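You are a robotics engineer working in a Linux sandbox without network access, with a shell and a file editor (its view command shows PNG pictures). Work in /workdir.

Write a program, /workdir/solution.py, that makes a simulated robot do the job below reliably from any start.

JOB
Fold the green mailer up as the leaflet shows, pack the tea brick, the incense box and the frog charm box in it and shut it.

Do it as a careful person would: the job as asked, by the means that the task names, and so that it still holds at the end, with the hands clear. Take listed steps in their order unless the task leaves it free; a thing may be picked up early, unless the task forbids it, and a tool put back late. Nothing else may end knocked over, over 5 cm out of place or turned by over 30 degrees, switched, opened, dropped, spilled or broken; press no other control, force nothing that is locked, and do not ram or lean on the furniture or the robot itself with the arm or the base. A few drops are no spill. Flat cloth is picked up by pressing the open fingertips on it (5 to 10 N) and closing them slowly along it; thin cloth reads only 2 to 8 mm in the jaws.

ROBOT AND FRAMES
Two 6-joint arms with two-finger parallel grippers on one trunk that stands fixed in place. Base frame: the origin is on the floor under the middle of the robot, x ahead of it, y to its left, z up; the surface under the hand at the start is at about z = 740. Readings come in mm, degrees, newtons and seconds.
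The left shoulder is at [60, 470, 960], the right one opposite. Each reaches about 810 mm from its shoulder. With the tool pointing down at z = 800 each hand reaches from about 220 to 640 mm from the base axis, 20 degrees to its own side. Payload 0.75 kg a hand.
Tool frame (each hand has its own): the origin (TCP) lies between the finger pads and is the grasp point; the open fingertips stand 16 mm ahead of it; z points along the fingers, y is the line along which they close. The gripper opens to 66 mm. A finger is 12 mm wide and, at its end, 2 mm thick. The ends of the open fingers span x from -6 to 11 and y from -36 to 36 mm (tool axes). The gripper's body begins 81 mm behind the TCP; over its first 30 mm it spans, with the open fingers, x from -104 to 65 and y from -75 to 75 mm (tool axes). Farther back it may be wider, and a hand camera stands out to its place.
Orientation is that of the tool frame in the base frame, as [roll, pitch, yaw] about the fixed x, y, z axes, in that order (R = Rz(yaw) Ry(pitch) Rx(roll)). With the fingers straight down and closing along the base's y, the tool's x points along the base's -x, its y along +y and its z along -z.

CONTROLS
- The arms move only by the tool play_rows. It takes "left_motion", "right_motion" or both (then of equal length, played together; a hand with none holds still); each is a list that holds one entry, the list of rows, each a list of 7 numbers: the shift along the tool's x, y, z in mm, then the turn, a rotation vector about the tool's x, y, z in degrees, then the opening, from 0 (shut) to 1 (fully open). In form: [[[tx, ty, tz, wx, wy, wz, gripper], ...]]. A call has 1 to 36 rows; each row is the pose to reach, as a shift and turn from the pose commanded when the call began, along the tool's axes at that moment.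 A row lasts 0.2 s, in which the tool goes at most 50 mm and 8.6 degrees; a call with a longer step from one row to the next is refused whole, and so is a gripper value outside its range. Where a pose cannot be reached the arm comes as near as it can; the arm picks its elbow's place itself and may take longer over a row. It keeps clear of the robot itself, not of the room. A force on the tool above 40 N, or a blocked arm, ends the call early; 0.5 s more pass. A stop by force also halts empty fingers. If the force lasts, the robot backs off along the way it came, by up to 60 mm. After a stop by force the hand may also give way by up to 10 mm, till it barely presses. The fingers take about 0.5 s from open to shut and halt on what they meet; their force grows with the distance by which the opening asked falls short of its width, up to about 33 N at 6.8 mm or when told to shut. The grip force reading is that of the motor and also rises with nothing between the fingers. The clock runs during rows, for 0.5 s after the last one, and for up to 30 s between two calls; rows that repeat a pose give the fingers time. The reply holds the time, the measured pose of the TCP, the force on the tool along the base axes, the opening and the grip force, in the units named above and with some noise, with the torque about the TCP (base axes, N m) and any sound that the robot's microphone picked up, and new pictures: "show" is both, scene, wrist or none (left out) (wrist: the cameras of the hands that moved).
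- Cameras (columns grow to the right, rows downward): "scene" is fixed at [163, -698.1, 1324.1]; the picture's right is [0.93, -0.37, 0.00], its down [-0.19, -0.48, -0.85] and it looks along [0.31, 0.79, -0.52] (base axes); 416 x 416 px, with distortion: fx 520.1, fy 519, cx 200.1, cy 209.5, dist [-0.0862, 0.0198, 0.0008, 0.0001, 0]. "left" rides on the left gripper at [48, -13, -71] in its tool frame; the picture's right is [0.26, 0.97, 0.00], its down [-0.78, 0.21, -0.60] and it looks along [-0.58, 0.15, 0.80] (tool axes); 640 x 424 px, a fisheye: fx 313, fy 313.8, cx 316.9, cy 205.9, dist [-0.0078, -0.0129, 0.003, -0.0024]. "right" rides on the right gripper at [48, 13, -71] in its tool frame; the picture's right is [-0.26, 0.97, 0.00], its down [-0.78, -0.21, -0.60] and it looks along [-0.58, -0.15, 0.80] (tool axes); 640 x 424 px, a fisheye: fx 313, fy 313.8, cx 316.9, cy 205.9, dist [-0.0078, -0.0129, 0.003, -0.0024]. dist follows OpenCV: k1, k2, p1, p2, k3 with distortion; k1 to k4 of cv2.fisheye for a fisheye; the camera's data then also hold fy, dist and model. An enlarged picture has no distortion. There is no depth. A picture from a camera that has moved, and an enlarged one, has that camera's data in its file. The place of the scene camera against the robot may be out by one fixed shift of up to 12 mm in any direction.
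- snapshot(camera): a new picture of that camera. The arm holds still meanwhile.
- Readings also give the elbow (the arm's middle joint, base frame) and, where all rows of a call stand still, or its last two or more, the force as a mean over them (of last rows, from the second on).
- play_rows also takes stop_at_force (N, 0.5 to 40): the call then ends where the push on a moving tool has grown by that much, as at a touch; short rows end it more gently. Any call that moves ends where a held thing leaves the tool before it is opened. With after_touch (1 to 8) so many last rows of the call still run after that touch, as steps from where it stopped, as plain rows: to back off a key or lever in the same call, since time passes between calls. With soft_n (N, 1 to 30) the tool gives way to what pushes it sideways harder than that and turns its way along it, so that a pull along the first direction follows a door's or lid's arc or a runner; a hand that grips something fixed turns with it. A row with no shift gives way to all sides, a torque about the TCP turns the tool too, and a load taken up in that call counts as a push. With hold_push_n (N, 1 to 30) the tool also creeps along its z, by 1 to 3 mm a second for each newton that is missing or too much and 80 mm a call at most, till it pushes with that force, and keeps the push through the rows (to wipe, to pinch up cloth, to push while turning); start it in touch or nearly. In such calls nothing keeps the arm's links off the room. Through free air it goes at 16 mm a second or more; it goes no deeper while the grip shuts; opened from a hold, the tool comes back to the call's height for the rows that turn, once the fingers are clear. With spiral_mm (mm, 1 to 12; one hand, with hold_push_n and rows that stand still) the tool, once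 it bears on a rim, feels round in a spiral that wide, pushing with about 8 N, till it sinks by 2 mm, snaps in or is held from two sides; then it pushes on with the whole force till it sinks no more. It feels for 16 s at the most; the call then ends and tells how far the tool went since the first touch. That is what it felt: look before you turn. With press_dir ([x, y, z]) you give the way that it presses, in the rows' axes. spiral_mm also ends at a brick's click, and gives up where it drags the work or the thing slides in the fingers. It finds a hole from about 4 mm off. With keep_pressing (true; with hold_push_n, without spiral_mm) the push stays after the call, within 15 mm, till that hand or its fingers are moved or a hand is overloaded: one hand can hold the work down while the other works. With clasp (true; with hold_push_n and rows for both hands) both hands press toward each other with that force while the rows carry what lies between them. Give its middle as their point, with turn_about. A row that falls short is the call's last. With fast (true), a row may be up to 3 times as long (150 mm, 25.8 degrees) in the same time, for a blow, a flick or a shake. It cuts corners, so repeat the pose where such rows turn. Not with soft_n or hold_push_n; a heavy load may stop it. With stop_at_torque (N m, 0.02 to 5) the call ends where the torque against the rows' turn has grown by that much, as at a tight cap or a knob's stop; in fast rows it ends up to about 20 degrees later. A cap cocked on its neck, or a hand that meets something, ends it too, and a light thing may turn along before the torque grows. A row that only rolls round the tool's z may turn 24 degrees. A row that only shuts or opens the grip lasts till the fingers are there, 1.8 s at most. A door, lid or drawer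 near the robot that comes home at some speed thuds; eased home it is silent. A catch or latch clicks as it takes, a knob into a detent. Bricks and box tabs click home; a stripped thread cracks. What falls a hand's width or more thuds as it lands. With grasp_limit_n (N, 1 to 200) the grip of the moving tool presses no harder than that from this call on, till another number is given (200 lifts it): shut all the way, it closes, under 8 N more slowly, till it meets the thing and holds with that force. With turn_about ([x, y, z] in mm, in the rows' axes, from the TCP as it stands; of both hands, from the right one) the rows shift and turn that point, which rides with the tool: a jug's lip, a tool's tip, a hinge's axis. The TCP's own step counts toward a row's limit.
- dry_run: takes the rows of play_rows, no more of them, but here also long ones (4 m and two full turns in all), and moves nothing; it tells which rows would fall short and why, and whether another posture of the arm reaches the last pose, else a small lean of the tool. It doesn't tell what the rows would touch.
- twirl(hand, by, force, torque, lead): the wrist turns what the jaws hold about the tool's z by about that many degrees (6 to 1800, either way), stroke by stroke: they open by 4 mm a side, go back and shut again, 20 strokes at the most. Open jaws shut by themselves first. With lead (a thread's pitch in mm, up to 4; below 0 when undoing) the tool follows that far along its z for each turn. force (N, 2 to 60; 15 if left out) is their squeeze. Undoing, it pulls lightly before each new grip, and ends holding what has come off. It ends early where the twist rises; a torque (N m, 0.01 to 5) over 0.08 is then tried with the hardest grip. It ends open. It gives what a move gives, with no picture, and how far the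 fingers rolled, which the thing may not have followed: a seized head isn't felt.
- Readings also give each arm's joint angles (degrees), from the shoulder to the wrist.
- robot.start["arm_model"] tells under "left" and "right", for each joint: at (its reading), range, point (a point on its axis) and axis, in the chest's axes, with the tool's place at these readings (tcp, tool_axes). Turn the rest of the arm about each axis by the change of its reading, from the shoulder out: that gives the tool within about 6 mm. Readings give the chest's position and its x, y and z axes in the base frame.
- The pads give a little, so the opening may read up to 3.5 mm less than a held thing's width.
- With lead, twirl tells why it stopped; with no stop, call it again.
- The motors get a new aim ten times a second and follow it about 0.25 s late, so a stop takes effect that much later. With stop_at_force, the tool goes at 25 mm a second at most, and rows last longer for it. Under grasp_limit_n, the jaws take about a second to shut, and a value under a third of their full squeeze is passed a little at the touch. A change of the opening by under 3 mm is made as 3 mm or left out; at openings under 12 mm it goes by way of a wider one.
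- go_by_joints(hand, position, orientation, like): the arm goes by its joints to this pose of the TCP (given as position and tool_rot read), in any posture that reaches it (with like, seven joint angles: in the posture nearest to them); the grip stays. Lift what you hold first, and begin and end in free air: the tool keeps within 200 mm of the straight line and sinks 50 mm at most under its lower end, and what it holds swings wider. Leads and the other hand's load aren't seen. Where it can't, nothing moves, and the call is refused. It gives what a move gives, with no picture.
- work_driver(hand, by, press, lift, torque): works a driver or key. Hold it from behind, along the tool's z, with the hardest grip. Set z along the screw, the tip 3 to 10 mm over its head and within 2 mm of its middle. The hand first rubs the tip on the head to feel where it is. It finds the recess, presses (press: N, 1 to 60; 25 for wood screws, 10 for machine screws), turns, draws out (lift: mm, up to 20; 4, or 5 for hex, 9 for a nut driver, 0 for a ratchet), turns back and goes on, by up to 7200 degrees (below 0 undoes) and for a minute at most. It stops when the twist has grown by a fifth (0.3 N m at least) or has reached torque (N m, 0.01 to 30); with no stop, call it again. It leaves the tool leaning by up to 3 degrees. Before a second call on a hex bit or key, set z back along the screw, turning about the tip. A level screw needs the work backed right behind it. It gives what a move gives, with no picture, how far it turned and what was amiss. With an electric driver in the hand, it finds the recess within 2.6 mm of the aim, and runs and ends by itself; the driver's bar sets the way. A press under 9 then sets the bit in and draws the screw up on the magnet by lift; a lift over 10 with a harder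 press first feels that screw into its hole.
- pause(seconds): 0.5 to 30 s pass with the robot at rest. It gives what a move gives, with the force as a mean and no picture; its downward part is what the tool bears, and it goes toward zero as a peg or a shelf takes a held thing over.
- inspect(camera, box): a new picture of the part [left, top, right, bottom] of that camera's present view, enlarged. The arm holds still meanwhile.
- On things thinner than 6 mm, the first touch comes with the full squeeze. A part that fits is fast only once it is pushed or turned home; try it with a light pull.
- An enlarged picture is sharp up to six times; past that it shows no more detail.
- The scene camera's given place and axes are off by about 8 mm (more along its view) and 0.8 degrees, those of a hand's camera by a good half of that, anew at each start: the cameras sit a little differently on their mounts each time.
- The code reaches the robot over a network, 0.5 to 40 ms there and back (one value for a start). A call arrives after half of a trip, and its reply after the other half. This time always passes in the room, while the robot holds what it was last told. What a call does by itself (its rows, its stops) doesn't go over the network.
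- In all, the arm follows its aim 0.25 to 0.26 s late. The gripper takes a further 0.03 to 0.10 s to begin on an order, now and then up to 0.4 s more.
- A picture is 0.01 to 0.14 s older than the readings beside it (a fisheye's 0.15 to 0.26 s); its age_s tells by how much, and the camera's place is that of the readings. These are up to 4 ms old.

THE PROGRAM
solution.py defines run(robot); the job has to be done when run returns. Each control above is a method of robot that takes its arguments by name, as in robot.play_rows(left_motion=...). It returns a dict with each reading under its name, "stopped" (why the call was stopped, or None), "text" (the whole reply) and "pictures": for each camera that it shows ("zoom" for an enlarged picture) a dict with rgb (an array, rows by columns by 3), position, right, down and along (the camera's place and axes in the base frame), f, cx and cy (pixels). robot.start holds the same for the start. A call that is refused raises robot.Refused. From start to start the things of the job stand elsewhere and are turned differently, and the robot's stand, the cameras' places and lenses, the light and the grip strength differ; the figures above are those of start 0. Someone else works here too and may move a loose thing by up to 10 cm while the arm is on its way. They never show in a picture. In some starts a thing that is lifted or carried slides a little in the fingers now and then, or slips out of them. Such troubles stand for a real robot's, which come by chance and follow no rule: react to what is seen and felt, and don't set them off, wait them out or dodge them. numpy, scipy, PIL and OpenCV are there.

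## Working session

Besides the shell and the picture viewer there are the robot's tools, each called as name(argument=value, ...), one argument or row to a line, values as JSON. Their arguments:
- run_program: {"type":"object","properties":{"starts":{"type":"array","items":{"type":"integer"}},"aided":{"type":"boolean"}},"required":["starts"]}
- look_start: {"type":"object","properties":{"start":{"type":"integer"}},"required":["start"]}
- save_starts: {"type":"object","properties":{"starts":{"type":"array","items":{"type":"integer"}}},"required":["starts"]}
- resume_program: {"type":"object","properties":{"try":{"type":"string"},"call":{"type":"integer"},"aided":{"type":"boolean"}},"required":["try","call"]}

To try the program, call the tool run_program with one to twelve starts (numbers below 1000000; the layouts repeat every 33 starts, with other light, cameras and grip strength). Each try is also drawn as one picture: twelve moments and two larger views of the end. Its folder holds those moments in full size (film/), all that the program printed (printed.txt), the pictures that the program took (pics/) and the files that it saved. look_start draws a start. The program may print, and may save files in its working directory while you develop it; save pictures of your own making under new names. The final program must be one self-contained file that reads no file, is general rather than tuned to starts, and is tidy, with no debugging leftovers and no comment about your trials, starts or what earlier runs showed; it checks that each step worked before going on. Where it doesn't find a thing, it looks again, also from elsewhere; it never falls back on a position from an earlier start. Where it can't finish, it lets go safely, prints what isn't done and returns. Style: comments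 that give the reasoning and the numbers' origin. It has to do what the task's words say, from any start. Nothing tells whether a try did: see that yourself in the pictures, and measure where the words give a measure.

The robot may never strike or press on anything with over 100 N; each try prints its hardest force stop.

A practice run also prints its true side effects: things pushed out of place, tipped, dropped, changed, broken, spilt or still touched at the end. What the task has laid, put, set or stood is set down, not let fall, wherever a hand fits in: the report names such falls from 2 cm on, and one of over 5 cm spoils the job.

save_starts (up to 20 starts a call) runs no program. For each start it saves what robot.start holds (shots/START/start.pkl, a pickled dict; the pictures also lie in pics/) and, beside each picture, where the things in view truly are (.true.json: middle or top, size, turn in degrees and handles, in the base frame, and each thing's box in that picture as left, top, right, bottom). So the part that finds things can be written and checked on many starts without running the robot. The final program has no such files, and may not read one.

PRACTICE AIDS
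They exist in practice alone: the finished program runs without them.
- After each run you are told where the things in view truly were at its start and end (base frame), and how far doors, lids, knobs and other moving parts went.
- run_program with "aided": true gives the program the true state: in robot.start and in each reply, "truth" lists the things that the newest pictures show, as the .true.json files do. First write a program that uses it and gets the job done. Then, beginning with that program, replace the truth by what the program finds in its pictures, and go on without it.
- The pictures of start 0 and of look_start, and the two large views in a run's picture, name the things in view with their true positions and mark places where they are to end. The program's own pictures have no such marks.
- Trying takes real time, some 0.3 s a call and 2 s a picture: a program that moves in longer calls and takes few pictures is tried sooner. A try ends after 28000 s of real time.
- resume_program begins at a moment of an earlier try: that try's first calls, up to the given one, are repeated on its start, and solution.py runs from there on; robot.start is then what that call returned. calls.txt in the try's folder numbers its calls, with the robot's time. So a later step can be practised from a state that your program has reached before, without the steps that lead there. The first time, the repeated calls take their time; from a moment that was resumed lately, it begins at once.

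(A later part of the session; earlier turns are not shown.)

```bash
cd /workdir/src; cat g_fold.py
```

```text
    # -- Helpers for all steps. Panels are named as for the left side: 1 is the own side, -1 the other.

    def key(self, name):
        return name if isinstance(name, str) else (name[0], name[1] * self.side)

    def fold(self, *names):
        return sum(self.mailer.folds[self.key(name)] for name in names)

    def shaped(self, shape):
        return self.mailer.changed({self.key(name): fold for name, fold in shape.items()})

    def expect(self, shape):
        self.mailer, self.earlier = self.shaped(shape), [self.mailer, *self.earlier]

    def placed(self, name, changes=()):
        return folded({**{panel: self.fold(panel) for panel in PANELS}, **dict(changes)})[name]

    def spot(self, name, point, changes=()):
        """Where a point of the flat blank's panel is, with the given creases changed."""
        axes, shift = self.placed(name, changes)
        return axes @ point + shift

    def riding(self, name, pose, changes=()):
        """A pose given against the flat blank's panel, carried along with it."""
        axes, shift = self.placed(name, changes)
        return Pose(axes @ pose.at + shift, axes @ pose.axes, pose.grip, axes @ pose.push)

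    def standing(self, without=()):
        """Points on whatever stands up from the table, save the named panels and items."""
        cloud = np.vstack([self.mailer.cloud([self.key(name) for name in without]),
                           *(points for name, points in self.things.items() if name not in without)])
        return cloud[cloud[:, 2] > TABLE + 8]

    def is_free(self, arm, stroke, need, without=()):
        """Whether the arm can make the stroke at ease, and without touching anything that stands."""
        ease, rows = self.rehearse(arm, stroke)
        cloud = self.obstacles(arm, without)
        cloud = cloud[cloud[:, 2] > TABLE + 8]
        return ease > 15 and all(hand_distance(*arm.pose(q), grip, cloud) > need for q, grip, _ in rows)

    def clearance(self, arm, stroke, cloud, avoid=np.zeros((0, 3))):
        """The least room in a stroke: at the joints, from deck, leaflet and table, from the cloud, and from the
        space that the other hand needs. Each is counted so that 15 is just enough."""
        room, rows = self.rehearse(arm, stroke)
        if room < 16:
            return room - 100
        for q, grip, _ in rows[::2]:
            at = arm.pose(q)
            points = hand_points(*at, grip)
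            room = min(room, deck_distance(points) + 5, leaflet_distance(points) + 30,
                       points[-len(BODY_POINTS):, 2].min() - TABLE + 10,
                       hand_distance(*at, grip, cloud) + 12, hand_distance(*at, grip, avoid) - 8)
        return room

    def ranked(self, arm, strokes, without=PANELS, avoid=np.zeros((0, 3))):
        """The strokes {(look, lean aside, ...): parts}, those first that leave the arm most room. They may touch the
        panels in `without`."""
        cloud = self.standing(without)
        scores = {stance: min(self.clearance(arm, sum(parts, []), cloud, avoid), 32) - abs(stance[1]) / 5
                  for stance, parts in strokes.items()}
        order = sorted(scores, key=scores.get, reverse=True)
        self.report('choose', order[0], scores[order[0]])
        return [strokes[stance] for stance in order if stance == order[0] or scores[stance] > 8]

    def lift_off(self, arm, step=None):
        """Takes the force off, then the hand away: back along its fingers, unless told otherwise."""
        pose = self.aim(arm).moved(push=NONE)
        step = -50 * pose.axes[:, 2] if step is None else step
        self.go(arm, pose)
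        self.go(arm, pose.moved(step / 5), pose.moved(step), speed=10)

    def let_go(self, arm):
        held = self.aim(arm).moved(push=NONE)
        if arm.gap > 1:
            self.go(arm, held, held, *[held.moved(grip=max(arm.grip, .45))] * 3, grasp_limit_n=200)
        self.lift_off(arm)

    def stand_back(self, arm):
        self.swing(arm, vec(*self.WATCH), 1)

    def hands_off(self):
        for arm in self.arms.values():
            if arm.push.any():
                self.let_go(arm)
        for arm in self.arms.values():
            self.stand_back(arm)

    def press(self, arm, force):
        """Leans on what lies under the hand."""
        arm.goal = arm.q.copy()
        self.play({arm: [(arm.goal, arm.grip, -k * force * UP) for k in (.5, 1)]})
        if abs(arm.force[2] - force) > 4:
            self.play({arm: [(arm.goal, arm.grip, arm.push + np.clip(arm.force[2] - force, -8, 8) * UP)]})
        self.report('press', (self.frame.T @ arm.force).round())

    def bear_down(self, arm, down, force):
        """Comes down through three poses, the last part slowly, and presses."""
        self.approach(arm, down)
        self.go(arm, down[1], speed=10)
        self.go(arm, down[2], speed=2)
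        self.press(arm, force)

    def check_hold(self, *pictures):
        """A hand that takes hold drags the mailer a little; more than that means that it has missed."""
        was = self.mailer
        self.locate(*pictures)
        if not self.other.push.any() or norm(self.mailer.origin - was.origin) > 15 or abs(wrap(self.mailer.yaw - was.yaw)) > 8:
            raise Trouble('the mailer is not where it was')

    def pin(self, points, stroke, shapes=(), force=24, stay=False):
        """The other hand pins the mailer to the table, at one of the points where it is clear of the own hand's
        stroke and of the shapes that the card will take. Returns whether there was such a place."""
        card = np.vstack([self.standing(), *(self.shaped(shape).cloud() for shape in shapes)])
        spot = self.mailer.origin + self.frame @ vec(*points[0], CARD)
        card = card[(card[:, 2] > TABLE + 8) & (np.linalg.norm(card - spot, axis=1) > 14)]
        hand, held = self.sweep(self.own, stroke), self.aim(self.other)
        if held.push.any() and any(norm(held.at - (*point, CARD)) < 12 for point in points):
            if hand_distance(*self.to_base(held), 0, card) > 6 and hand_distance(*self.to_base(held), 0, hand) > 22:
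                return True
        for pose in self.free_poses(self.other, points, hand, card)[:40]:
            for arm in self.arms.values():
                if arm.push.any():
                    self.let_go(arm)
            if not stay:
                self.stand_back(self.own)
            down = [pose.moved(-height * pose.axes[:, 2]) for height in (50, 12, 0)]
            if self.is_free(self.other, down[:2], 1):
                self.report('pin', pose.at, pose.axes[:, 2], hand_distance(*self.to_base(pose), 0, card))
                self.bear_down(self.other, down, force)
                if not stay:
                    self.check_hold()
                return True
        return False

    def prepare(self, strokes, points, shapes=(), without=PANELS, force=24, pinned=None):
        """Takes the best of the own hand's strokes for which the other can pin the mailer (during its first `pinned`
        parts, or all), and goes to its start. Returns its parts."""
        for parts in self.ranked(self.own, strokes, without)[:5]:
            if self.pin(points, sum(parts[:pinned], []), shapes, force):
                self.approach(self.own, sum(parts, []))
                return parts
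        raise Trouble('no place to hold the mailer')

    def sliding_poses(self, side):
        """Poses in which a hand can press on its side of the mailer, each with its merit."""
        if self.fold('back') < 5:
            places, heading, per_lean = [(along, 115) for along in (0, 40, 85, 170)], -self.mailer.yaw, .1
        else:
            rise = np.cumsum([0] + [self.fold((name, side)) for name, _ in SIDE_CREASES])
            places = [(0, out) for out, creases in ((175, 3), (148, 1), (125, 1), (50, 0), (10, 0)) if rise[creases] < 5]
            heading, per_lean = 0, 0
        return [((out - along) / 100 + per_lean * lean, Pose((along, out * side, CARD + 1), rz(heading) @ upright(look, ahead, lean * side)))
                for (along, out), look, lean, ahead in itertools.product(places, range(0, 360, 30), (0, 12, 24), (0, -12))]

    def slide(self, x, y, yaw):
        """Both hands press on the mailer and slide it to a new place. They turn with it unless it is flat."""
        self.hands_off()
        self.face(1)
        step, spin = self.frame.T @ (vec(x, y, TABLE) - self.mailer.origin), wrap(yaw - self.mailer.yaw)
        shares = np.r_[0, steps(0, 1, 1 / max(norm(step) / 8, abs(spin) / 2.5, 1))]
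        twist, strokes = spin * (self.fold('back') >= 5), []
        for arm in (self.own, self.other):
            options, cloud = [], self.obstacles(arm)
            for merit, pose in self.sliding_poses(arm.sign):
                stroke = [pose.moved(at=rz(spin * k) @ pose.at + step * k, axes=rz(twist * k) @ pose.axes) for k in shares]
                moments = [self.to_base(stroke[k]) for k in (0, len(stroke) // 2, -1)]
                room = min(28, *(max(map(arm.ease, arm.postures(*at)), default=0) for at in moments))
                if room > 15:
                    # The blank may overhang the table's near edge, so it is pressed only where it is sure to lie.
                    room = min(room, hand_distance(*moments[0], 0, cloud[cloud[:, 2] > TABLE + 8]) + 12,
                               *(min(deck_distance(hand_points(*at, 0)), at[0][0] - TABLE_EDGE + 5) for at in moments))
                if room > 15:
                    options.append((room + merit, stroke))
            for _, stroke in sorted(options, key=lambda option: -option[0]):
                path = [stroke[0].moved(10 * UP - 50 * stroke[0].axes[:, 2]), *stroke]
                if self.rehearse(arm, path)[0] > 15 and self.is_free(arm, [path[0], path[1].moved(8 * UP)], 3):
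                    break
            else:
                raise Trouble('the mailer lies out of reach')
            self.report('slide', stroke[0].at, stroke[0].axes[:, 2])
            strokes.append(stroke)
            self.approach(arm, path)
        self.go_both(*([s[0].moved(9 * UP)] for s in strokes), speed=10)
        self.go_both(*([s[0].moved(-2 * UP), s[0].moved(push=-13 * UP)] for s in strokes), speed=2)
        # The table's friction would hold the soft arms back: it is fed forward.
        self.go_both(*([b.moved(push=arm.push + 5 * (b.at - a.at) / max(norm(b.at - a.at), 1)) for a, b in zip(s, s[1:])]
                       for s, arm in zip(strokes, self.arms.values())))
        self.peek('slid')
        self.go_both(*([s[-1].moved(push=-6 * UP), s[-1], s[-1], s[-1].moved(-60 * s[-1].axes[:, 2])] for s in strokes), speed=8)
        self.expect({'x': x, 'y': y, 'yaw': yaw})

    def tow(self, x, y, yaw):
        """Once the ears are out of the way, one hand leads the mailer by its front wall: it slides under 1 N."""
        self.hands_off()
        self.face(-1 if 1 in self.locked else 1)
        self.hold_front(np.zeros((0, 3)), force=1)
        step, spin = self.frame.T @ (vec(x, y, TABLE) - self.mailer.origin), self.side * wrap(yaw - self.mailer.yaw)
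        self.go(self.other, self.aim(self.other).turned(NONE, spin * UP).moved(step), speed=6, spin=2)
        self.peek('towed')
        self.expect({'x': x, 'y': y, 'yaw': yaw})
        self.let_go(self.other)

    # -- Raising panels that lie flat

    def rim(self, flap, angle, height=0.):
        """The flap's edge, on its outer face, with the creases bent by `angle` in all."""
        return self.spot(flap.panel, vec(*flap.edge, height), dict.fromkeys(flap.creases, angle / len(flap.creases)))

    def scoop(self, flap, top, hold, preload):
        """Lifts a flap that lies flat. One finger is set on the table beside its cut edge, and the jaws press it
        against that edge with a limited force, so that friction carries the edge up."""
        arm, way, first = self.own, flap.way, max(self.fold(*flap.creases), 0)

        def rise(angle):
            return self.rim(flap, angle, CARD / 2) - self.rim(flap, first, CARD / 2)

        beside = self.rim(flap, first) * (1, 1, 0) + 7 * way
        path = [60 * UP, NONE, rise(top / 2), rise(top), rise(top) + 40 * UP]
        stroke, = self.prepare({stance: [[finger_at(beside + step, flap.tool(stance, 10), -way) for step in path]]
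                                for stance in STANCES}, hold)
        self.go(arm, stroke[1].moved(12 * UP), speed=10)
        self.go(arm, stroke[1].moved(-UP), speed=2)
        self.press(arm, 8)
        # The leaning jaw climbs as it closes, and would slip off the top of the edge: it is kept pressed down.
        holder, start = self.aim(self.other), self.aim(arm).moved(grip=0)
        touch = min(3, .4 * preload)
        self.go(arm, *[start.moved(push=-10 * UP - touch * way * k) for k in (0, 0, 0, .5, 1, 1, 1)], grasp_limit_n=touch)
        if arm.gap < 30:
            raise Trouble('the finger missed the edge')
        start = start.moved(-(66 - arm.gap) / 2 * sin(10) * UP)
        # The table holds the blank with only a quarter of the holder's force, so the holder pushes back.
        self.go(self.other, holder.moved(push=holder.push + .6 * preload * way))
        self.go(arm, *[start.moved(push=-10 * UP - preload * way * k) for k in (.5, .75, 1, 1)], grasp_limit_n=.5 * preload)
        self.peek('loaded')
        lever = norm(rise(first + 60))
        angles = first + np.cumsum(np.minimum(np.arange(60) / 2, 4)) * 57.3 / lever  # a gentle start, then 4 mm a row
        self.go(arm, *(start.moved(rise(a), push=min((a - first) / 4, preload / 5) * flap.along(a + 90) - preload * flap.along(.6 * a))
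                       for a in [*angles[angles < top], top]))
        self.peek('up')
        self.go_both([self.aim(arm).moved(push=NONE, grip=1)] * 3, [holder])
        self.go(arm, stroke[-1], speed=10, grasp_limit_n=200)
        self.expect(dict.fromkeys(flap.creases, set_after(top) / len(flap.creases)))

    def behind(self, flap, look, angle, lean, depth, grip):
        """A finger behind the flap, its tip `depth` past the edge. Till the flap leans away from the finger, its
        edge bears on the finger's face: the pad, or with the jaws shut the flank, which tapers by 25 degrees."""
        face = 90 - lean + (0 if grip else 25)
        tip = self.rim(flap, angle) - depth * flap.along(max(face, angle))
        tip[2] = max(tip[2], 6)
        return finger_at(tip, flap.tool(look, lean), -flap.way, grip)

    def cam(self, flap, stance, angles, leans, depth, grip):
        """Poses that take a raised flap through the angles by its edge. `leans` pairs angles with the hand's lean."""
        poses = [self.behind(flap, stance, a, np.interp(a, *leans), depth, grip) for a in angles]
        start = poses[0].moved(11 * flap.way)
        return [start.moved(50 * UP + 14 * flap.way), start, *poses]

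    def arc(self, flap, stance, keys, grip=0):
        """Poses of a fingertip on a flap's outer face, through keys of distance from the crease, angle and lean."""
        crease = PANELS[flap.creases[0]][2]
< truncated lines 261-263 >
...n steps(0, 1, 5 / max(abs(b - a)[1], 5))]
        return [finger_at(hinge + radius * flap.along(angle) + 2.5 * flap.along(angle - 90), flap.tool(stance, lean),
                          -flap.way, grip) for radius, angle, lean in keys]

    def push_over(self, flap, hold, stances, stroke_for, forces=()):
        """Bends a wall over with the stroke, in the stance that suits it best, pressing it down before the way back."""
        there, back = self.prepare({stance: stroke_for(stance) for stance in stances}, hold,
                                   [dict.fromkeys(flap.creases, a) for a in steps(0, 165 if forces else 90, 15)])
        self.go(self.own, *there, speed=12)
        self.peek('there')
        for force in forces:
            self.go(self.own, *[there[-1].moved(push=-k * force * UP) for k in (.8, 1, 1)])
            self.peek(force)
        self.go(self.own, *back, speed=12)
        self.expect(dict.fromkeys(flap.creases, 85))

    def lift_by(self, flap, crease, give, top, holds, last_lean):
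        """Pinches a raised flap and pulls the panels that it hangs on up by it, about `crease`. That gives by some
        degrees already while the flap is stood up."""
        arm, first = self.own, self.fold(*flap.creases) - 10
        shares = np.maximum([self.fold(name) for name in flap.creases], 1)
        angles = [self.fold(crease) + give, *steps(self.fold(crease) + give, top, 5)]
        leans = np.interp(angles, (0, top / 2, top), (10, 5, last_lean))
        shapes = [{crease: a, **dict(zip(flap.creases, (90 - lean - a) * shares / shares.sum()))} for a, lean in zip(angles, leans)]
        grasp = vec(*flap.edge, CARD / 2) - 24 * flap.way

        def strokes(stance):
            grab = self.cam(flap, stance, [first, *steps(first, 80, 4)], [(30, 80), (22, 10)], 24, .7)
            return grab, [Pose(self.spot(flap.panel, grasp, shape), flap.tool(stance, lean)) for shape, lean in zip(shapes, leans)]
        grab, pull = self.prepare({stance: strokes(stance) for stance in STANCES}, holds[0], pinned=1)
        self.go(arm, *grab[1:], speed=10)
        self.peek('cam')
        self.go(arm, *[finger_at(pull[0].at + 1.5 * flap.way, pull[0].axes, -flap.way, g) for g in (.6, .5, .4, .3, .2, .1, 0, 0)])
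        self.expect(shapes[0])
        self.peek('pinched')
        if not .8 < arm.gap < 6:
            raise Trouble('the flap is not in the jaws')
        if not self.pin(holds[1], pull, shapes[::3], stay=True):
            raise Trouble('no place to hold the mailer')
        self.go(arm, *pull, speed=12)
        self.peek('pulled')
        rest = pull[int(len(pull) * .6)]
        self.go(arm, *pull[:int(len(pull) * .6):-1], rest, rest.moved(grip=.8), rest.moved(grip=.8))
        self.go(arm, rest.moved(60 * UP, grip=.8))
        self.expect({**{name: shapes[0][name] / 2 for name in flap.creases}, crease: set_after(top)})

    # -- The front and back walls and their ears

    def raise_back(self):
        flap = Flap(['back'], 'back', (LID, -35))
        over = [(56, min(self.fold('back') - 5, 70), 62), (56, 75, 56), (56, 100, 35), (58, 135, 10), (59, 158, 0)]

        def stroke(stance):
            poses = self.arc(flap, stance, over)
            away = [poses[0].moved(vec(90, 0, 30)), poses[0].moved(vec(40, 0, 0))]
            return away + poses, poses[::-1] + away[::-1]
        self.push_over(flap, [(0, -145), (0, -152)], itertools.product((0, 45, -45, 90, -90, 112, -112), (0, 12, 24, 34)), stroke, (16, 23, 29))

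    def raise_front(self):
        flap = Flap(['front'], 'front', (-117.8, -55))
        first = self.fold('front') - 10

        def stroke(stance):
            leans = [(60, 110, 135, 165), (12, 18, 28, 35)]
            lift = self.cam(flap, stance, [first, *steps(first, first + 12, 2), *steps(first + 12, 100, 4)], leans, 14, 1)
            over = [(54, 104, 18), (57, 135, 28), (58, 158, 35)]
            back = self.arc(flap, stance, over[::-1] + [(54, 70, 18)], .45)
            return lift + self.arc(flap, stance, over, .45), back + [back[-1].moved(60 * UP)]
        self.push_over(flap, [(0, -145), (10, -152)], STANCES, stroke, (16, 23, 29))

    def fold_ear(self, wall, top):
        """Sweeps an ear in with the shut hand, which lies well over to pass under the lid's wing. The push ends low
        on the ear, where it has little leverage to bend the wall back. On the front wall, which stands nearly upright,
        it also begins low: bent past upright, a wall jams its ear on the side panel."""
        arm, ear, way = self.own, (wall + ' ear', 1), PANELS[wall][1][0]
        first, heights = min(self.fold(ear) - 25, -35), {'back': (27, 15), 'front': (11, 15)}[wall]

        def stroke(look, leans, headings):
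            poses = []
            for angle in [first, *steps(first, top, 6)]:
                shape = {ear: angle, wall: np.interp(angle, (-10, 50, 100, 150), (self.fold(wall), 85, 78, 68))}
                point = vec(way * (WALL + np.interp(angle, (80, 140), heights)), EAR + 34, -2)
                axes = upright(look, 0, np.interp(angle, (60, top), leans))
                poses.append(Pose(self.spot(ear, point, shape), rz(way * np.interp(angle, (0, 70, top), headings)) @ axes))
            leave = poses[:-int((top - 65) / 6):-1]
            start = poses[0].moved(15 * way * X)  # well behind the ear, or the finger's flank would catch its edge
            return [start.moved(-60 * start.axes[:, 2]), start, *poses], leave + [leave[-1].moved(vec(0, 40, 40))]
        ends = {'back': [((55, 55), (-25, 5, 30)), ((55, 55), (-15, 10, 35))],
                'front': [((45, 35), (-8, 5, 25)), ((40, 25), (0, 15, 35))]}[wall]
        push, leave = self.prepare({(look, 0, *end): stroke(look, *end) for look in range(0, 360, 30) for end in ends},
                                   BASE_POINTS + [(0, -125)], without=['front', 'back', ear], force=19)
        self.go(arm, *push, speed=10)
        self.peek('in')
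        self.go(arm, *leave)
        self.expect({ear: set_after(top), wall: min(self.fold(wall), 70)})

    def stand_back_wall(self, side):
        """Folding the ears has bent the back wall out again: a push on the lid's wing stands it up."""
        self.face(side)
        first = self.fold('back') - 12

        def stroke(stance):
            axes = rz(-28) @ upright(stance[0], 0, 60 + stance[1] / 2)
            poses = [Pose(self.spot(('wing', 1), vec(WALL + 112, 116, -2), {'back': a}), axes) for a in [first, *steps(first, 96, 4)]]
            return [poses[0].moved(-50 * axes[:, 2]), *poses], [poses[-6], poses[-6].moved(-50 * axes[:, 2])]
        self.push_over(Flap(['back'], 'back', (LID, 0)), BASE_POINTS + [(0, -125)], itertools.product(range(0, 360, 30), ASIDE), stroke)

    # -- The side walls

    def hold_front(self, avoid, depth=17, force=10):
        """The other hand pinches the front wall, stands it up and bears down on it, which holds the whole box. The
        wall is kept 2 degrees short of upright: at 1 degree past, it jams the strip that tops a side wall."""
        arm, first = self.other, self.fold('front')

        def stroke(look, aside):
            # As far out as the finger's flank, which widens by 25 degrees, still misses the side wall.
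            y = -74 - depth * sin(aside) / cos(aside) + (3 + .47 * depth / cos(aside)) / cos(aside)

            def at(angle, grip=0.):
                pose = Pose((-117.8 + depth, y, CARD / 2), ry(-90) @ upright(look, 0, aside), grip)
                return self.riding('front', pose, {'front': angle})
            enter = at(first, .45)
            return [enter.moved(-45 * enter.axes[:, 2]), enter, at(first), at(first)], [at(a) for a in [first, *steps(first, 88, 3)]]
        strokes = {(look, 0, aside): stroke(look, aside) for look in (90, -90) for aside in (-25, -33, -40, -46)}
        enter, pull = self.ranked(arm, strokes, ['front'], avoid)[0]
        self.approach(arm, enter + pull)
        self.go(arm, *enter, speed=10)
        self.go(arm, *pull, *[pull[-1].moved(push=-force * UP)] * 2, speed=4)
        self.expect({'front': 88})
        self.peek('front held')
        self.check_hold()

    def over_side(self, y, z, lean, x, clear, force):
        """The inner finger's tip at (y, z), and the outer one at x, `clear` of the upright side wall or as wide as it
        goes."""
        axes = turn(-6 * Y) @ upright(180 + max(lean, 0), 0, lean)  # turned, or the wrist would meet its stop
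        across, jaws = vec(0, SIDE + CARD / 2 + clear - y, 68 - z), axes[:, 1] * np.sign(axes[1, 1])
        gap = np.clip(max(across @ jaws, across[1] / jaws[1]), 0, 66)
        return finger_at(vec(x - gap * jaws[0], y, z), axes, Y, gap / 66, -force * Y)

    def on_top_fold(self, side, top, depth, lean, force, slant):
        """The shut hand's flank, `depth` from the tip, on the fold over the side wall. It pushes down along that
        wall, or by `slant` further inward."""
        fold = self.spot(('top', 1), vec(-18, INNER, 0), zip(SIDE_CREASES, (side, top)))
        tip = fold - depth * vec(0, sin(lean), cos(lean)) + (1.5 + depth / 2) * vec(0, cos(lean), -sin(lean))
        axes = turn(-6 * Y) @ upright(180 + 1.3 * max(lean, 0), 0, lean)  # turned, or the wrist would meet its stop
        return Pose(tip, axes, 0, -force * vec(0, cos(side - slant), sin(side - slant)))

    def crease_stroke(self):
        """Of the two creases over a side wall, the one that gives first takes most of the bend, but the tab goes home
        only if both have been square. So the flank of the hand bears on the very fold between them: across the
        upright wall to crack the first crease, then along the leaning wall to iron it over."""
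        side, top, inner = (self.fold(name) for name in SIDE_CREASES)
        iron = [(55, 80, 16, -28, 20, -4), (42, 100, 16, -31, 22, -8), (42, 100, 16, -31, 22, -8), (46, 60, 16, -25, 0, 0)]
        if top > 42:  # it has been ironed before
            rise, iron = [self.on_top_fold(side - 5, top, 16, -25, 0, 0)], [(side, top, 16, -25, 0, 0), (side, 85, 16, -25, 22, 0), *iron[1:]]
        else:
            rise = through(self.on_top_fold, (side - 5, top, 14, 26, 0, 0), (65, 3, 16, 26, 0, 0), (90, 3, 18, 0, 2, 70))
            iron = [(90, 3, 18, 0, 2, 70), (90, 22, 17, -10, 19, 70), (90, 45, 16, -22, 20, 62), (90, 40, 16, -22, 1, 62),
                    (62, 36, 16, -25, 0, 5), (61, 50, 16, -25, 14, 5), *iron]
        iron = through(self.on_top_fold, *iron)
        return [rise[0].moved(vec(0, 42, 75)), rise[0].moved(42 * Y), *rise], iron + [iron[-1].moved(vec(0, 25, 15)), iron[-1].moved(vec(0, 25, 60))]

    def roll_stroke(self):
        """The open hand sweeps in above the ears till its outer finger has the side wall upright; only then can the inner
        wall pass the ears. The inner finger takes it round, low down, or the tab would jam on the floor."""
        sweep = through(self.over_side, (148, 77, 26, -26, 150, 0), (90, 77, 26, -26, 90, 0), (60, 77, 31, -26, 30, 0),
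                        (42, 77, 31, -26, 3, 2), (42, 77, 31, -26, -1.5, 5))
        keys = [(-6, 39, 31, -26, 5), (10, 41, 14, -26, 5), (26, 44, -3, -24, 3), (45, 50, -5, -15, 1), (75, 59, -5, -6, 0),
                (88, 59, -5, -4, 0)]
        arc = [(81.5 - 2.5 * sin(a) - reach * cos(a), 69 + 2.5 * cos(a) - reach * sin(a), lean, x, -1.5, force)
               for a, reach, lean, x, force in keys]
        return [sweep[0].moved(60 * UP), *sweep], through(self.over_side, *arc)

    def stays_rolled(self):
        """A side wall that has sprung back is seen edge on from the watch posture, so the hand also looks down from
        where it is. What is rolled in cannot be seen, but only that keeps the side wall upright."""
        rolled = dict(zip(SIDE_CREASES, (90, 90, 90)))
        self.expect(dict(zip(SIDE_CREASES, (50, 50, 60))))
        self.expect(rolled)
        self.earlier = self.earlier[:1]
        self.check_hold(self.picture(self.own))
        if self.fold(('side', 1)) > 75:
            self.mailer = self.shaped(rolled)
            return True
        self.locked.discard(self.side)
        return False

    def roll_over(self):
        """Rolls the inner wall over, squeezes it to the side wall and presses both down."""
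        arm, (rise, iron), (sweep, arc), holder = self.own, self.crease_stroke(), self.roll_stroke(), self.aim(self.other)
        self.approach(arm, rise + iron + sweep + arc)
        self.go(arm, *rise, speed=10)
        for part in (iron, sweep, arc[:9], arc[9:]):  # the holder pushes back, or the box would slide
            rows = self.track(arm, part, 15)
            back = [(self.other.goal, 0, self.frame @ holder.push - .75 * push * (1, 1, 0)) for _, _, push in rows]
            self.play({arm: rows, self.other: back})
            self.peek('part')
        clamp = Pose((-2, 85, 14), turn(-6 * Y) @ upright(180))
        self.go(arm, arc[-1].moved(grip=0), arc[-1].moved(grip=0), clamp, clamp)
        for squeeze, forces in ((10, (10, 18, 24, 24)), (19, (12, 22, 29, 29))):
            if self.side not in self.locked:
                self.go(arm, clamp, clamp, *(clamp.moved(push=-force * UP) for force in forces), grasp_limit_n=squeeze)
                self.peek('down')
                self.go(arm, clamp, clamp)
        self.go(arm, *(clamp.moved(grip=grip) for grip in (.2, .3, .4, .5, .5)), grasp_limit_n=200)
        self.lift_off(arm, 90 * UP)

    def press_home(self):
        """Presses on top of the rolled wall till its tab clicks."""
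        arm, top = self.own, Pose((0, 83, 70), turn(-12 * Y) @ upright(180, 0, 8))
        self.approach(arm, [top.moved(40 * UP), top])
        self.go(arm, top.moved(10 * UP))
        self.go(arm, top, speed=2)
        for force in (12, 21, 27):
            self.go(arm, *[top.moved(push=-force * UP)] * 2)
            self.peek(force)
            if force > 20 and self.side in self.locked:
                break
        self.lift_off(arm)

    def roll_side(self, last_try):
        if not self.other.push.any() or self.aim(self.other).at[2] < 30:
            self.hands_off()
            self.locate()
            stroke = sum(self.crease_stroke() + self.roll_stroke(), [])
            self.hold_front(self.sweep(self.own, stroke + [stroke[-1].moved(90 * UP, grip=.5)]), force=14)
        if self.fold(('side', 1)) < 75:
            self.locked.discard(self.side)
            self.roll_over()
            if not self.stays_rolled():
                return
        self.press_home()
        # A wall that stays through press after press is home, even if its click went unheard.
        if self.stays_rolled() and (self.side in self.locked or last_try):
            hidden = [*SIDE_CREASES, ('front ear', 1), ('back ear', 1)]
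            self.mailer = self.shaped(dict.fromkeys([*hidden, 'front', 'back'], 90))
            self.creases = [name for name in self.creases if name not in map(self.key, hidden)]
            self.locked.add(self.side)
            self.let_go(self.other)
```

```bash
cd /workdir/src; cat j_plan.py s_run.py
```

```text
    # -- The steps in their order

    def recover(self):
        """After a step has gone wrong: whatever is carried is set down, and both hands back off."""
        for arm in self.arms.values():
            try:
                if arm.load and arm.gap > 20:
                    self.put_back(arm)
                arm.load = None
                if not np.allclose(arm.goal, self.WATCH, atol=3):
                    self.let_go(arm)
            except Trouble:
                self.anchor(arm)
        self.hands_off()

    def put_back(self, arm):
        """Lowers the item that the arm carries to the table, or to the mailer's floor if it is over that."""
        pose = self.aim(arm)
        if abs(pose.at[0]) < 100 and 45 < abs(pose.at[1]) < 150:
            pose = pose.moved(Y * (170 * np.sign(pose.at[1]) - pose.at[1]))
        self.go(arm, pose, pose.moved((CARD + 5 - pose.at[2]) * UP), speed=6)
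        self.release(arm, 5)

    def achieve(self, what, *stages, tries=3, look=None):
        """Works through the stages (action, test), looking after each action which is the last whose test holds.
        An action is told how often it has been tried."""
        tried = [0] * len(stages)
        while True:
            (look or self.locate)()
            stage = max((k + 1 for k, (_, test) in enumerate(stages) if test()), default=0)
            self.report_stage(what, stage, tried)
            if stage == len(stages):
                return
            if tried[stage] == tries:
                raise Trouble(what)
            try:
                if not look:
                    self.keep_in_place(1 if tried[stage] else 2.2)
                stages[stage][0](tried[stage])
            except Trouble as trouble:
                self.report_trouble(trouble)
                print(f'A setback in {what}: {trouble}.')
                self.recover()
                if look:
                    self.locate()
                    self.find_items()
            tried[stage] += 1

    def bent_by(self, angle, *creases):
        return lambda: self.fold(*creases) >= angle

    def place_blank(self, x, y, yaw):
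        side, self.station = self.side, None
        move = self.tow if min(self.fold(('front ear', 1)), self.fold(('front ear', -1))) > 70 else self.slide
        try:
            self.achieve('sliding the mailer into place', (lambda _: move(x, y, yaw), lambda: self.astray(x, y, yaw) < 1), tries=5)
        except Trouble:
            if self.astray(x, y, yaw) > 4:
                raise
        finally:
            self.station = x, y, yaw
            self.face(side)

    def astray(self, x, y, yaw):
        return max(norm(self.mailer.origin - (x, y, TABLE)) / 8, abs(wrap(self.mailer.yaw - yaw)) / 3)

    def keep_in_place(self, limit):
        """The strokes leave the arms little to spare, so a mailer that has strayed is brought back."""
        if self.station and self.astray(*self.station) > limit:
            self.place_blank(*self.station)

    def make_room(self):
        """The blank is laid aslant, so that both its ends are in reach, and what lies in the way is set aside. If there
        is no place for that yet, there is one once the blank has moved."""
        def bother(slant):
            needed = self.needed_room(slant)
            return abs(wrap(slant[2] - self.mailer.yaw)) / 25 + sum(
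                1 if self.free_places(item, needed) else 4 for item in self.items if self.is_in_the_way(item, needed))
        slant = min(SLANT_PLACES, key=bother)
        for _ in range(2):
            needed = self.needed_room(slant)
            for item in self.items:
                self.achieve(f'setting the {item.name} aside', (lambda _: self.set_aside(item, needed), lambda: not (
                    self.is_in_the_way(item, needed) and self.free_places(item, needed))), tries=7, look=lambda: None)
            if self.astray(*slant) < 1:
                break
            self.place_blank(*slant)
            self.find_items()
        self.station = slant

    def raise_walls(self):
        """A crease keeps only half of its bend, so each wall is bent nearly flat onto the base."""
        near = -1 if self.mailer.yaw > 0 else 1
        self.face(near)
        self.achieve('lifting the front wall', (lambda n: self.scoop(FRONT_FLAP, 50, [(22, 35)], 12 + 1.5 * n),
                                                self.bent_by(12, 'front')), tries=6)
        self.mark('front1')
        self.face(-near)
        on_lid, on_side = [(160, -10), (150, -10), (140, -10), (140, -45), (126, -10)], [(0, -145), (0, -152)]
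        self.achieve('raising the back wall',
                     (lambda n: self.scoop(TUCK_FLAP, 50, on_lid, 10 + 3 * n), self.bent_by(12, 'tuck')),
                     (lambda _: self.lift_by(TUCK_FLAP, 'back', 0, 120, [on_lid, on_side], -12), self.bent_by(40, 'back')),
                     (lambda _: self.raise_back(), self.bent_by(74, 'back')), tries=4)
        self.mark('back')
        self.place_blank(*SQUARE_PLACE)
        self.mark('square')
        self.achieve('raising the front wall', (lambda _: self.raise_front(), self.bent_by(74, 'front')))

    def fold_ears(self):
        for side, wall in itertools.product((1, -1), ('back', 'front')):
            self.face(side)
            self.achieve('folding the ears in', (lambda _: self.fold_ear(wall, 170), self.bent_by(78, (wall + ' ear', 1))))
        self.mark('ears')

    def make_sides(self):
        self.achieve('standing the back wall up', (lambda n: self.stand_back_wall((-1, 1)[n % 2]), self.bent_by(81, 'back')))
        for side in (1, -1):
            self.face(side)
            self.achieve('raising the side walls and rolling them in',
                         (lambda n: self.scoop(INNER_FLAP, 66, [(12, 10), (6, 0), (6, -20), (0, -20)], 10 + 2 * n),
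                          self.bent_by(15, *SIDE_CREASES[1:])),
                         (lambda _: self.lift_by(Flap(SIDE_CREASES[1:], ('inner', 1), (-10, INNER_END)), ('side', 1), 7, 70,
                                                 [BASE_POINTS] * 2, 0), self.bent_by(18, ('side', 1))),
                         (lambda n: self.roll_side(n == 3), lambda: ('side', self.side) not in self.creases), tries=4)
            self.mark(f'side{side}')
        self.hands_off()

    def is_inside(self, item):
        return np.abs(self.local(item.at)[:2] / (WALL, EAR)).max() < 1

    def pack(self):
        """The two long boxes go side by side on the floor, a fingertip apart, and the small one on the tea brick. That
        leaves 30 mm at each end for the lid's wings, which come down aslant."""
        self.locate()
        self.keep_in_place(2.2)
        self.find_items()
        tea, side = self.items[0], np.sign(self.items[0].at[1])
        for item, y, height in zip(self.items, (23, -28, 16), (0, 0, tea.size[2])):
            self.achieve(f'packing the {item.name}', (lambda _: self.put_in(item, y * side, height), lambda: self.is_inside(item)),
                         look=lambda: None)
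            self.packed.append(item)
        self.things.clear()

    def fold_and_shut(self, tried):
        """A wing that has caught on something may be bent back, which is hard to see edge on: it is folded anew."""
        last = 1 if self.mailer.yaw > 0 else -1  # the hand that the mailer is turned to suit goes on to shut it
        if self.fold('lid') < 15:  # beyond that the wings are already in the box
            self.face(1)
            self.achieve('folding the tuck flap', (lambda n: self.fold_tuck(112 + 8 * n), self.bent_by(45, 'tuck')))
            self.mark('tuck')
            for side in (-last, last):
                self.face(side)
                if tried:
                    self.fold_wing(172)
                self.achieve('folding the wings', (lambda n: self.fold_wing(171 + n), self.bent_by(86, ('wing', 1))))
            self.mark('wings')
        self.face(last)
        self.shut()

    def close_lid(self):
        self.achieve('shutting the lid', (self.fold_and_shut, self.bent_by(64, 'lid')),
                     (lambda _: self.press_lid(), self.bent_by(88, 'lid')))
def run(robot):
    job = Job(robot)
    to_do = [('finding the mailer', job.survey), ('finding the three boxes', job.find_items), ('making room', job.make_room),
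             ('raising the front and back walls', job.raise_walls), ('folding the ears in', job.fold_ears),
             ('making the side walls', job.make_sides), ('packing the three boxes', job.pack), ('shutting the mailer', job.close_lid)]
    try:
        while to_do:
            to_do[0][1]()
            del to_do[0]
        print('The mailer is folded, packed and shut.')
    except Exception as error:  # whatever it was, the hands have to let go
        print(f'Gave up: {error}. Not done: {", ".join(what for what, _ in to_do)}.')
        try:
            job.recover()
        except Exception as error:
            print(f'The hands are not clear: {error}.')
```

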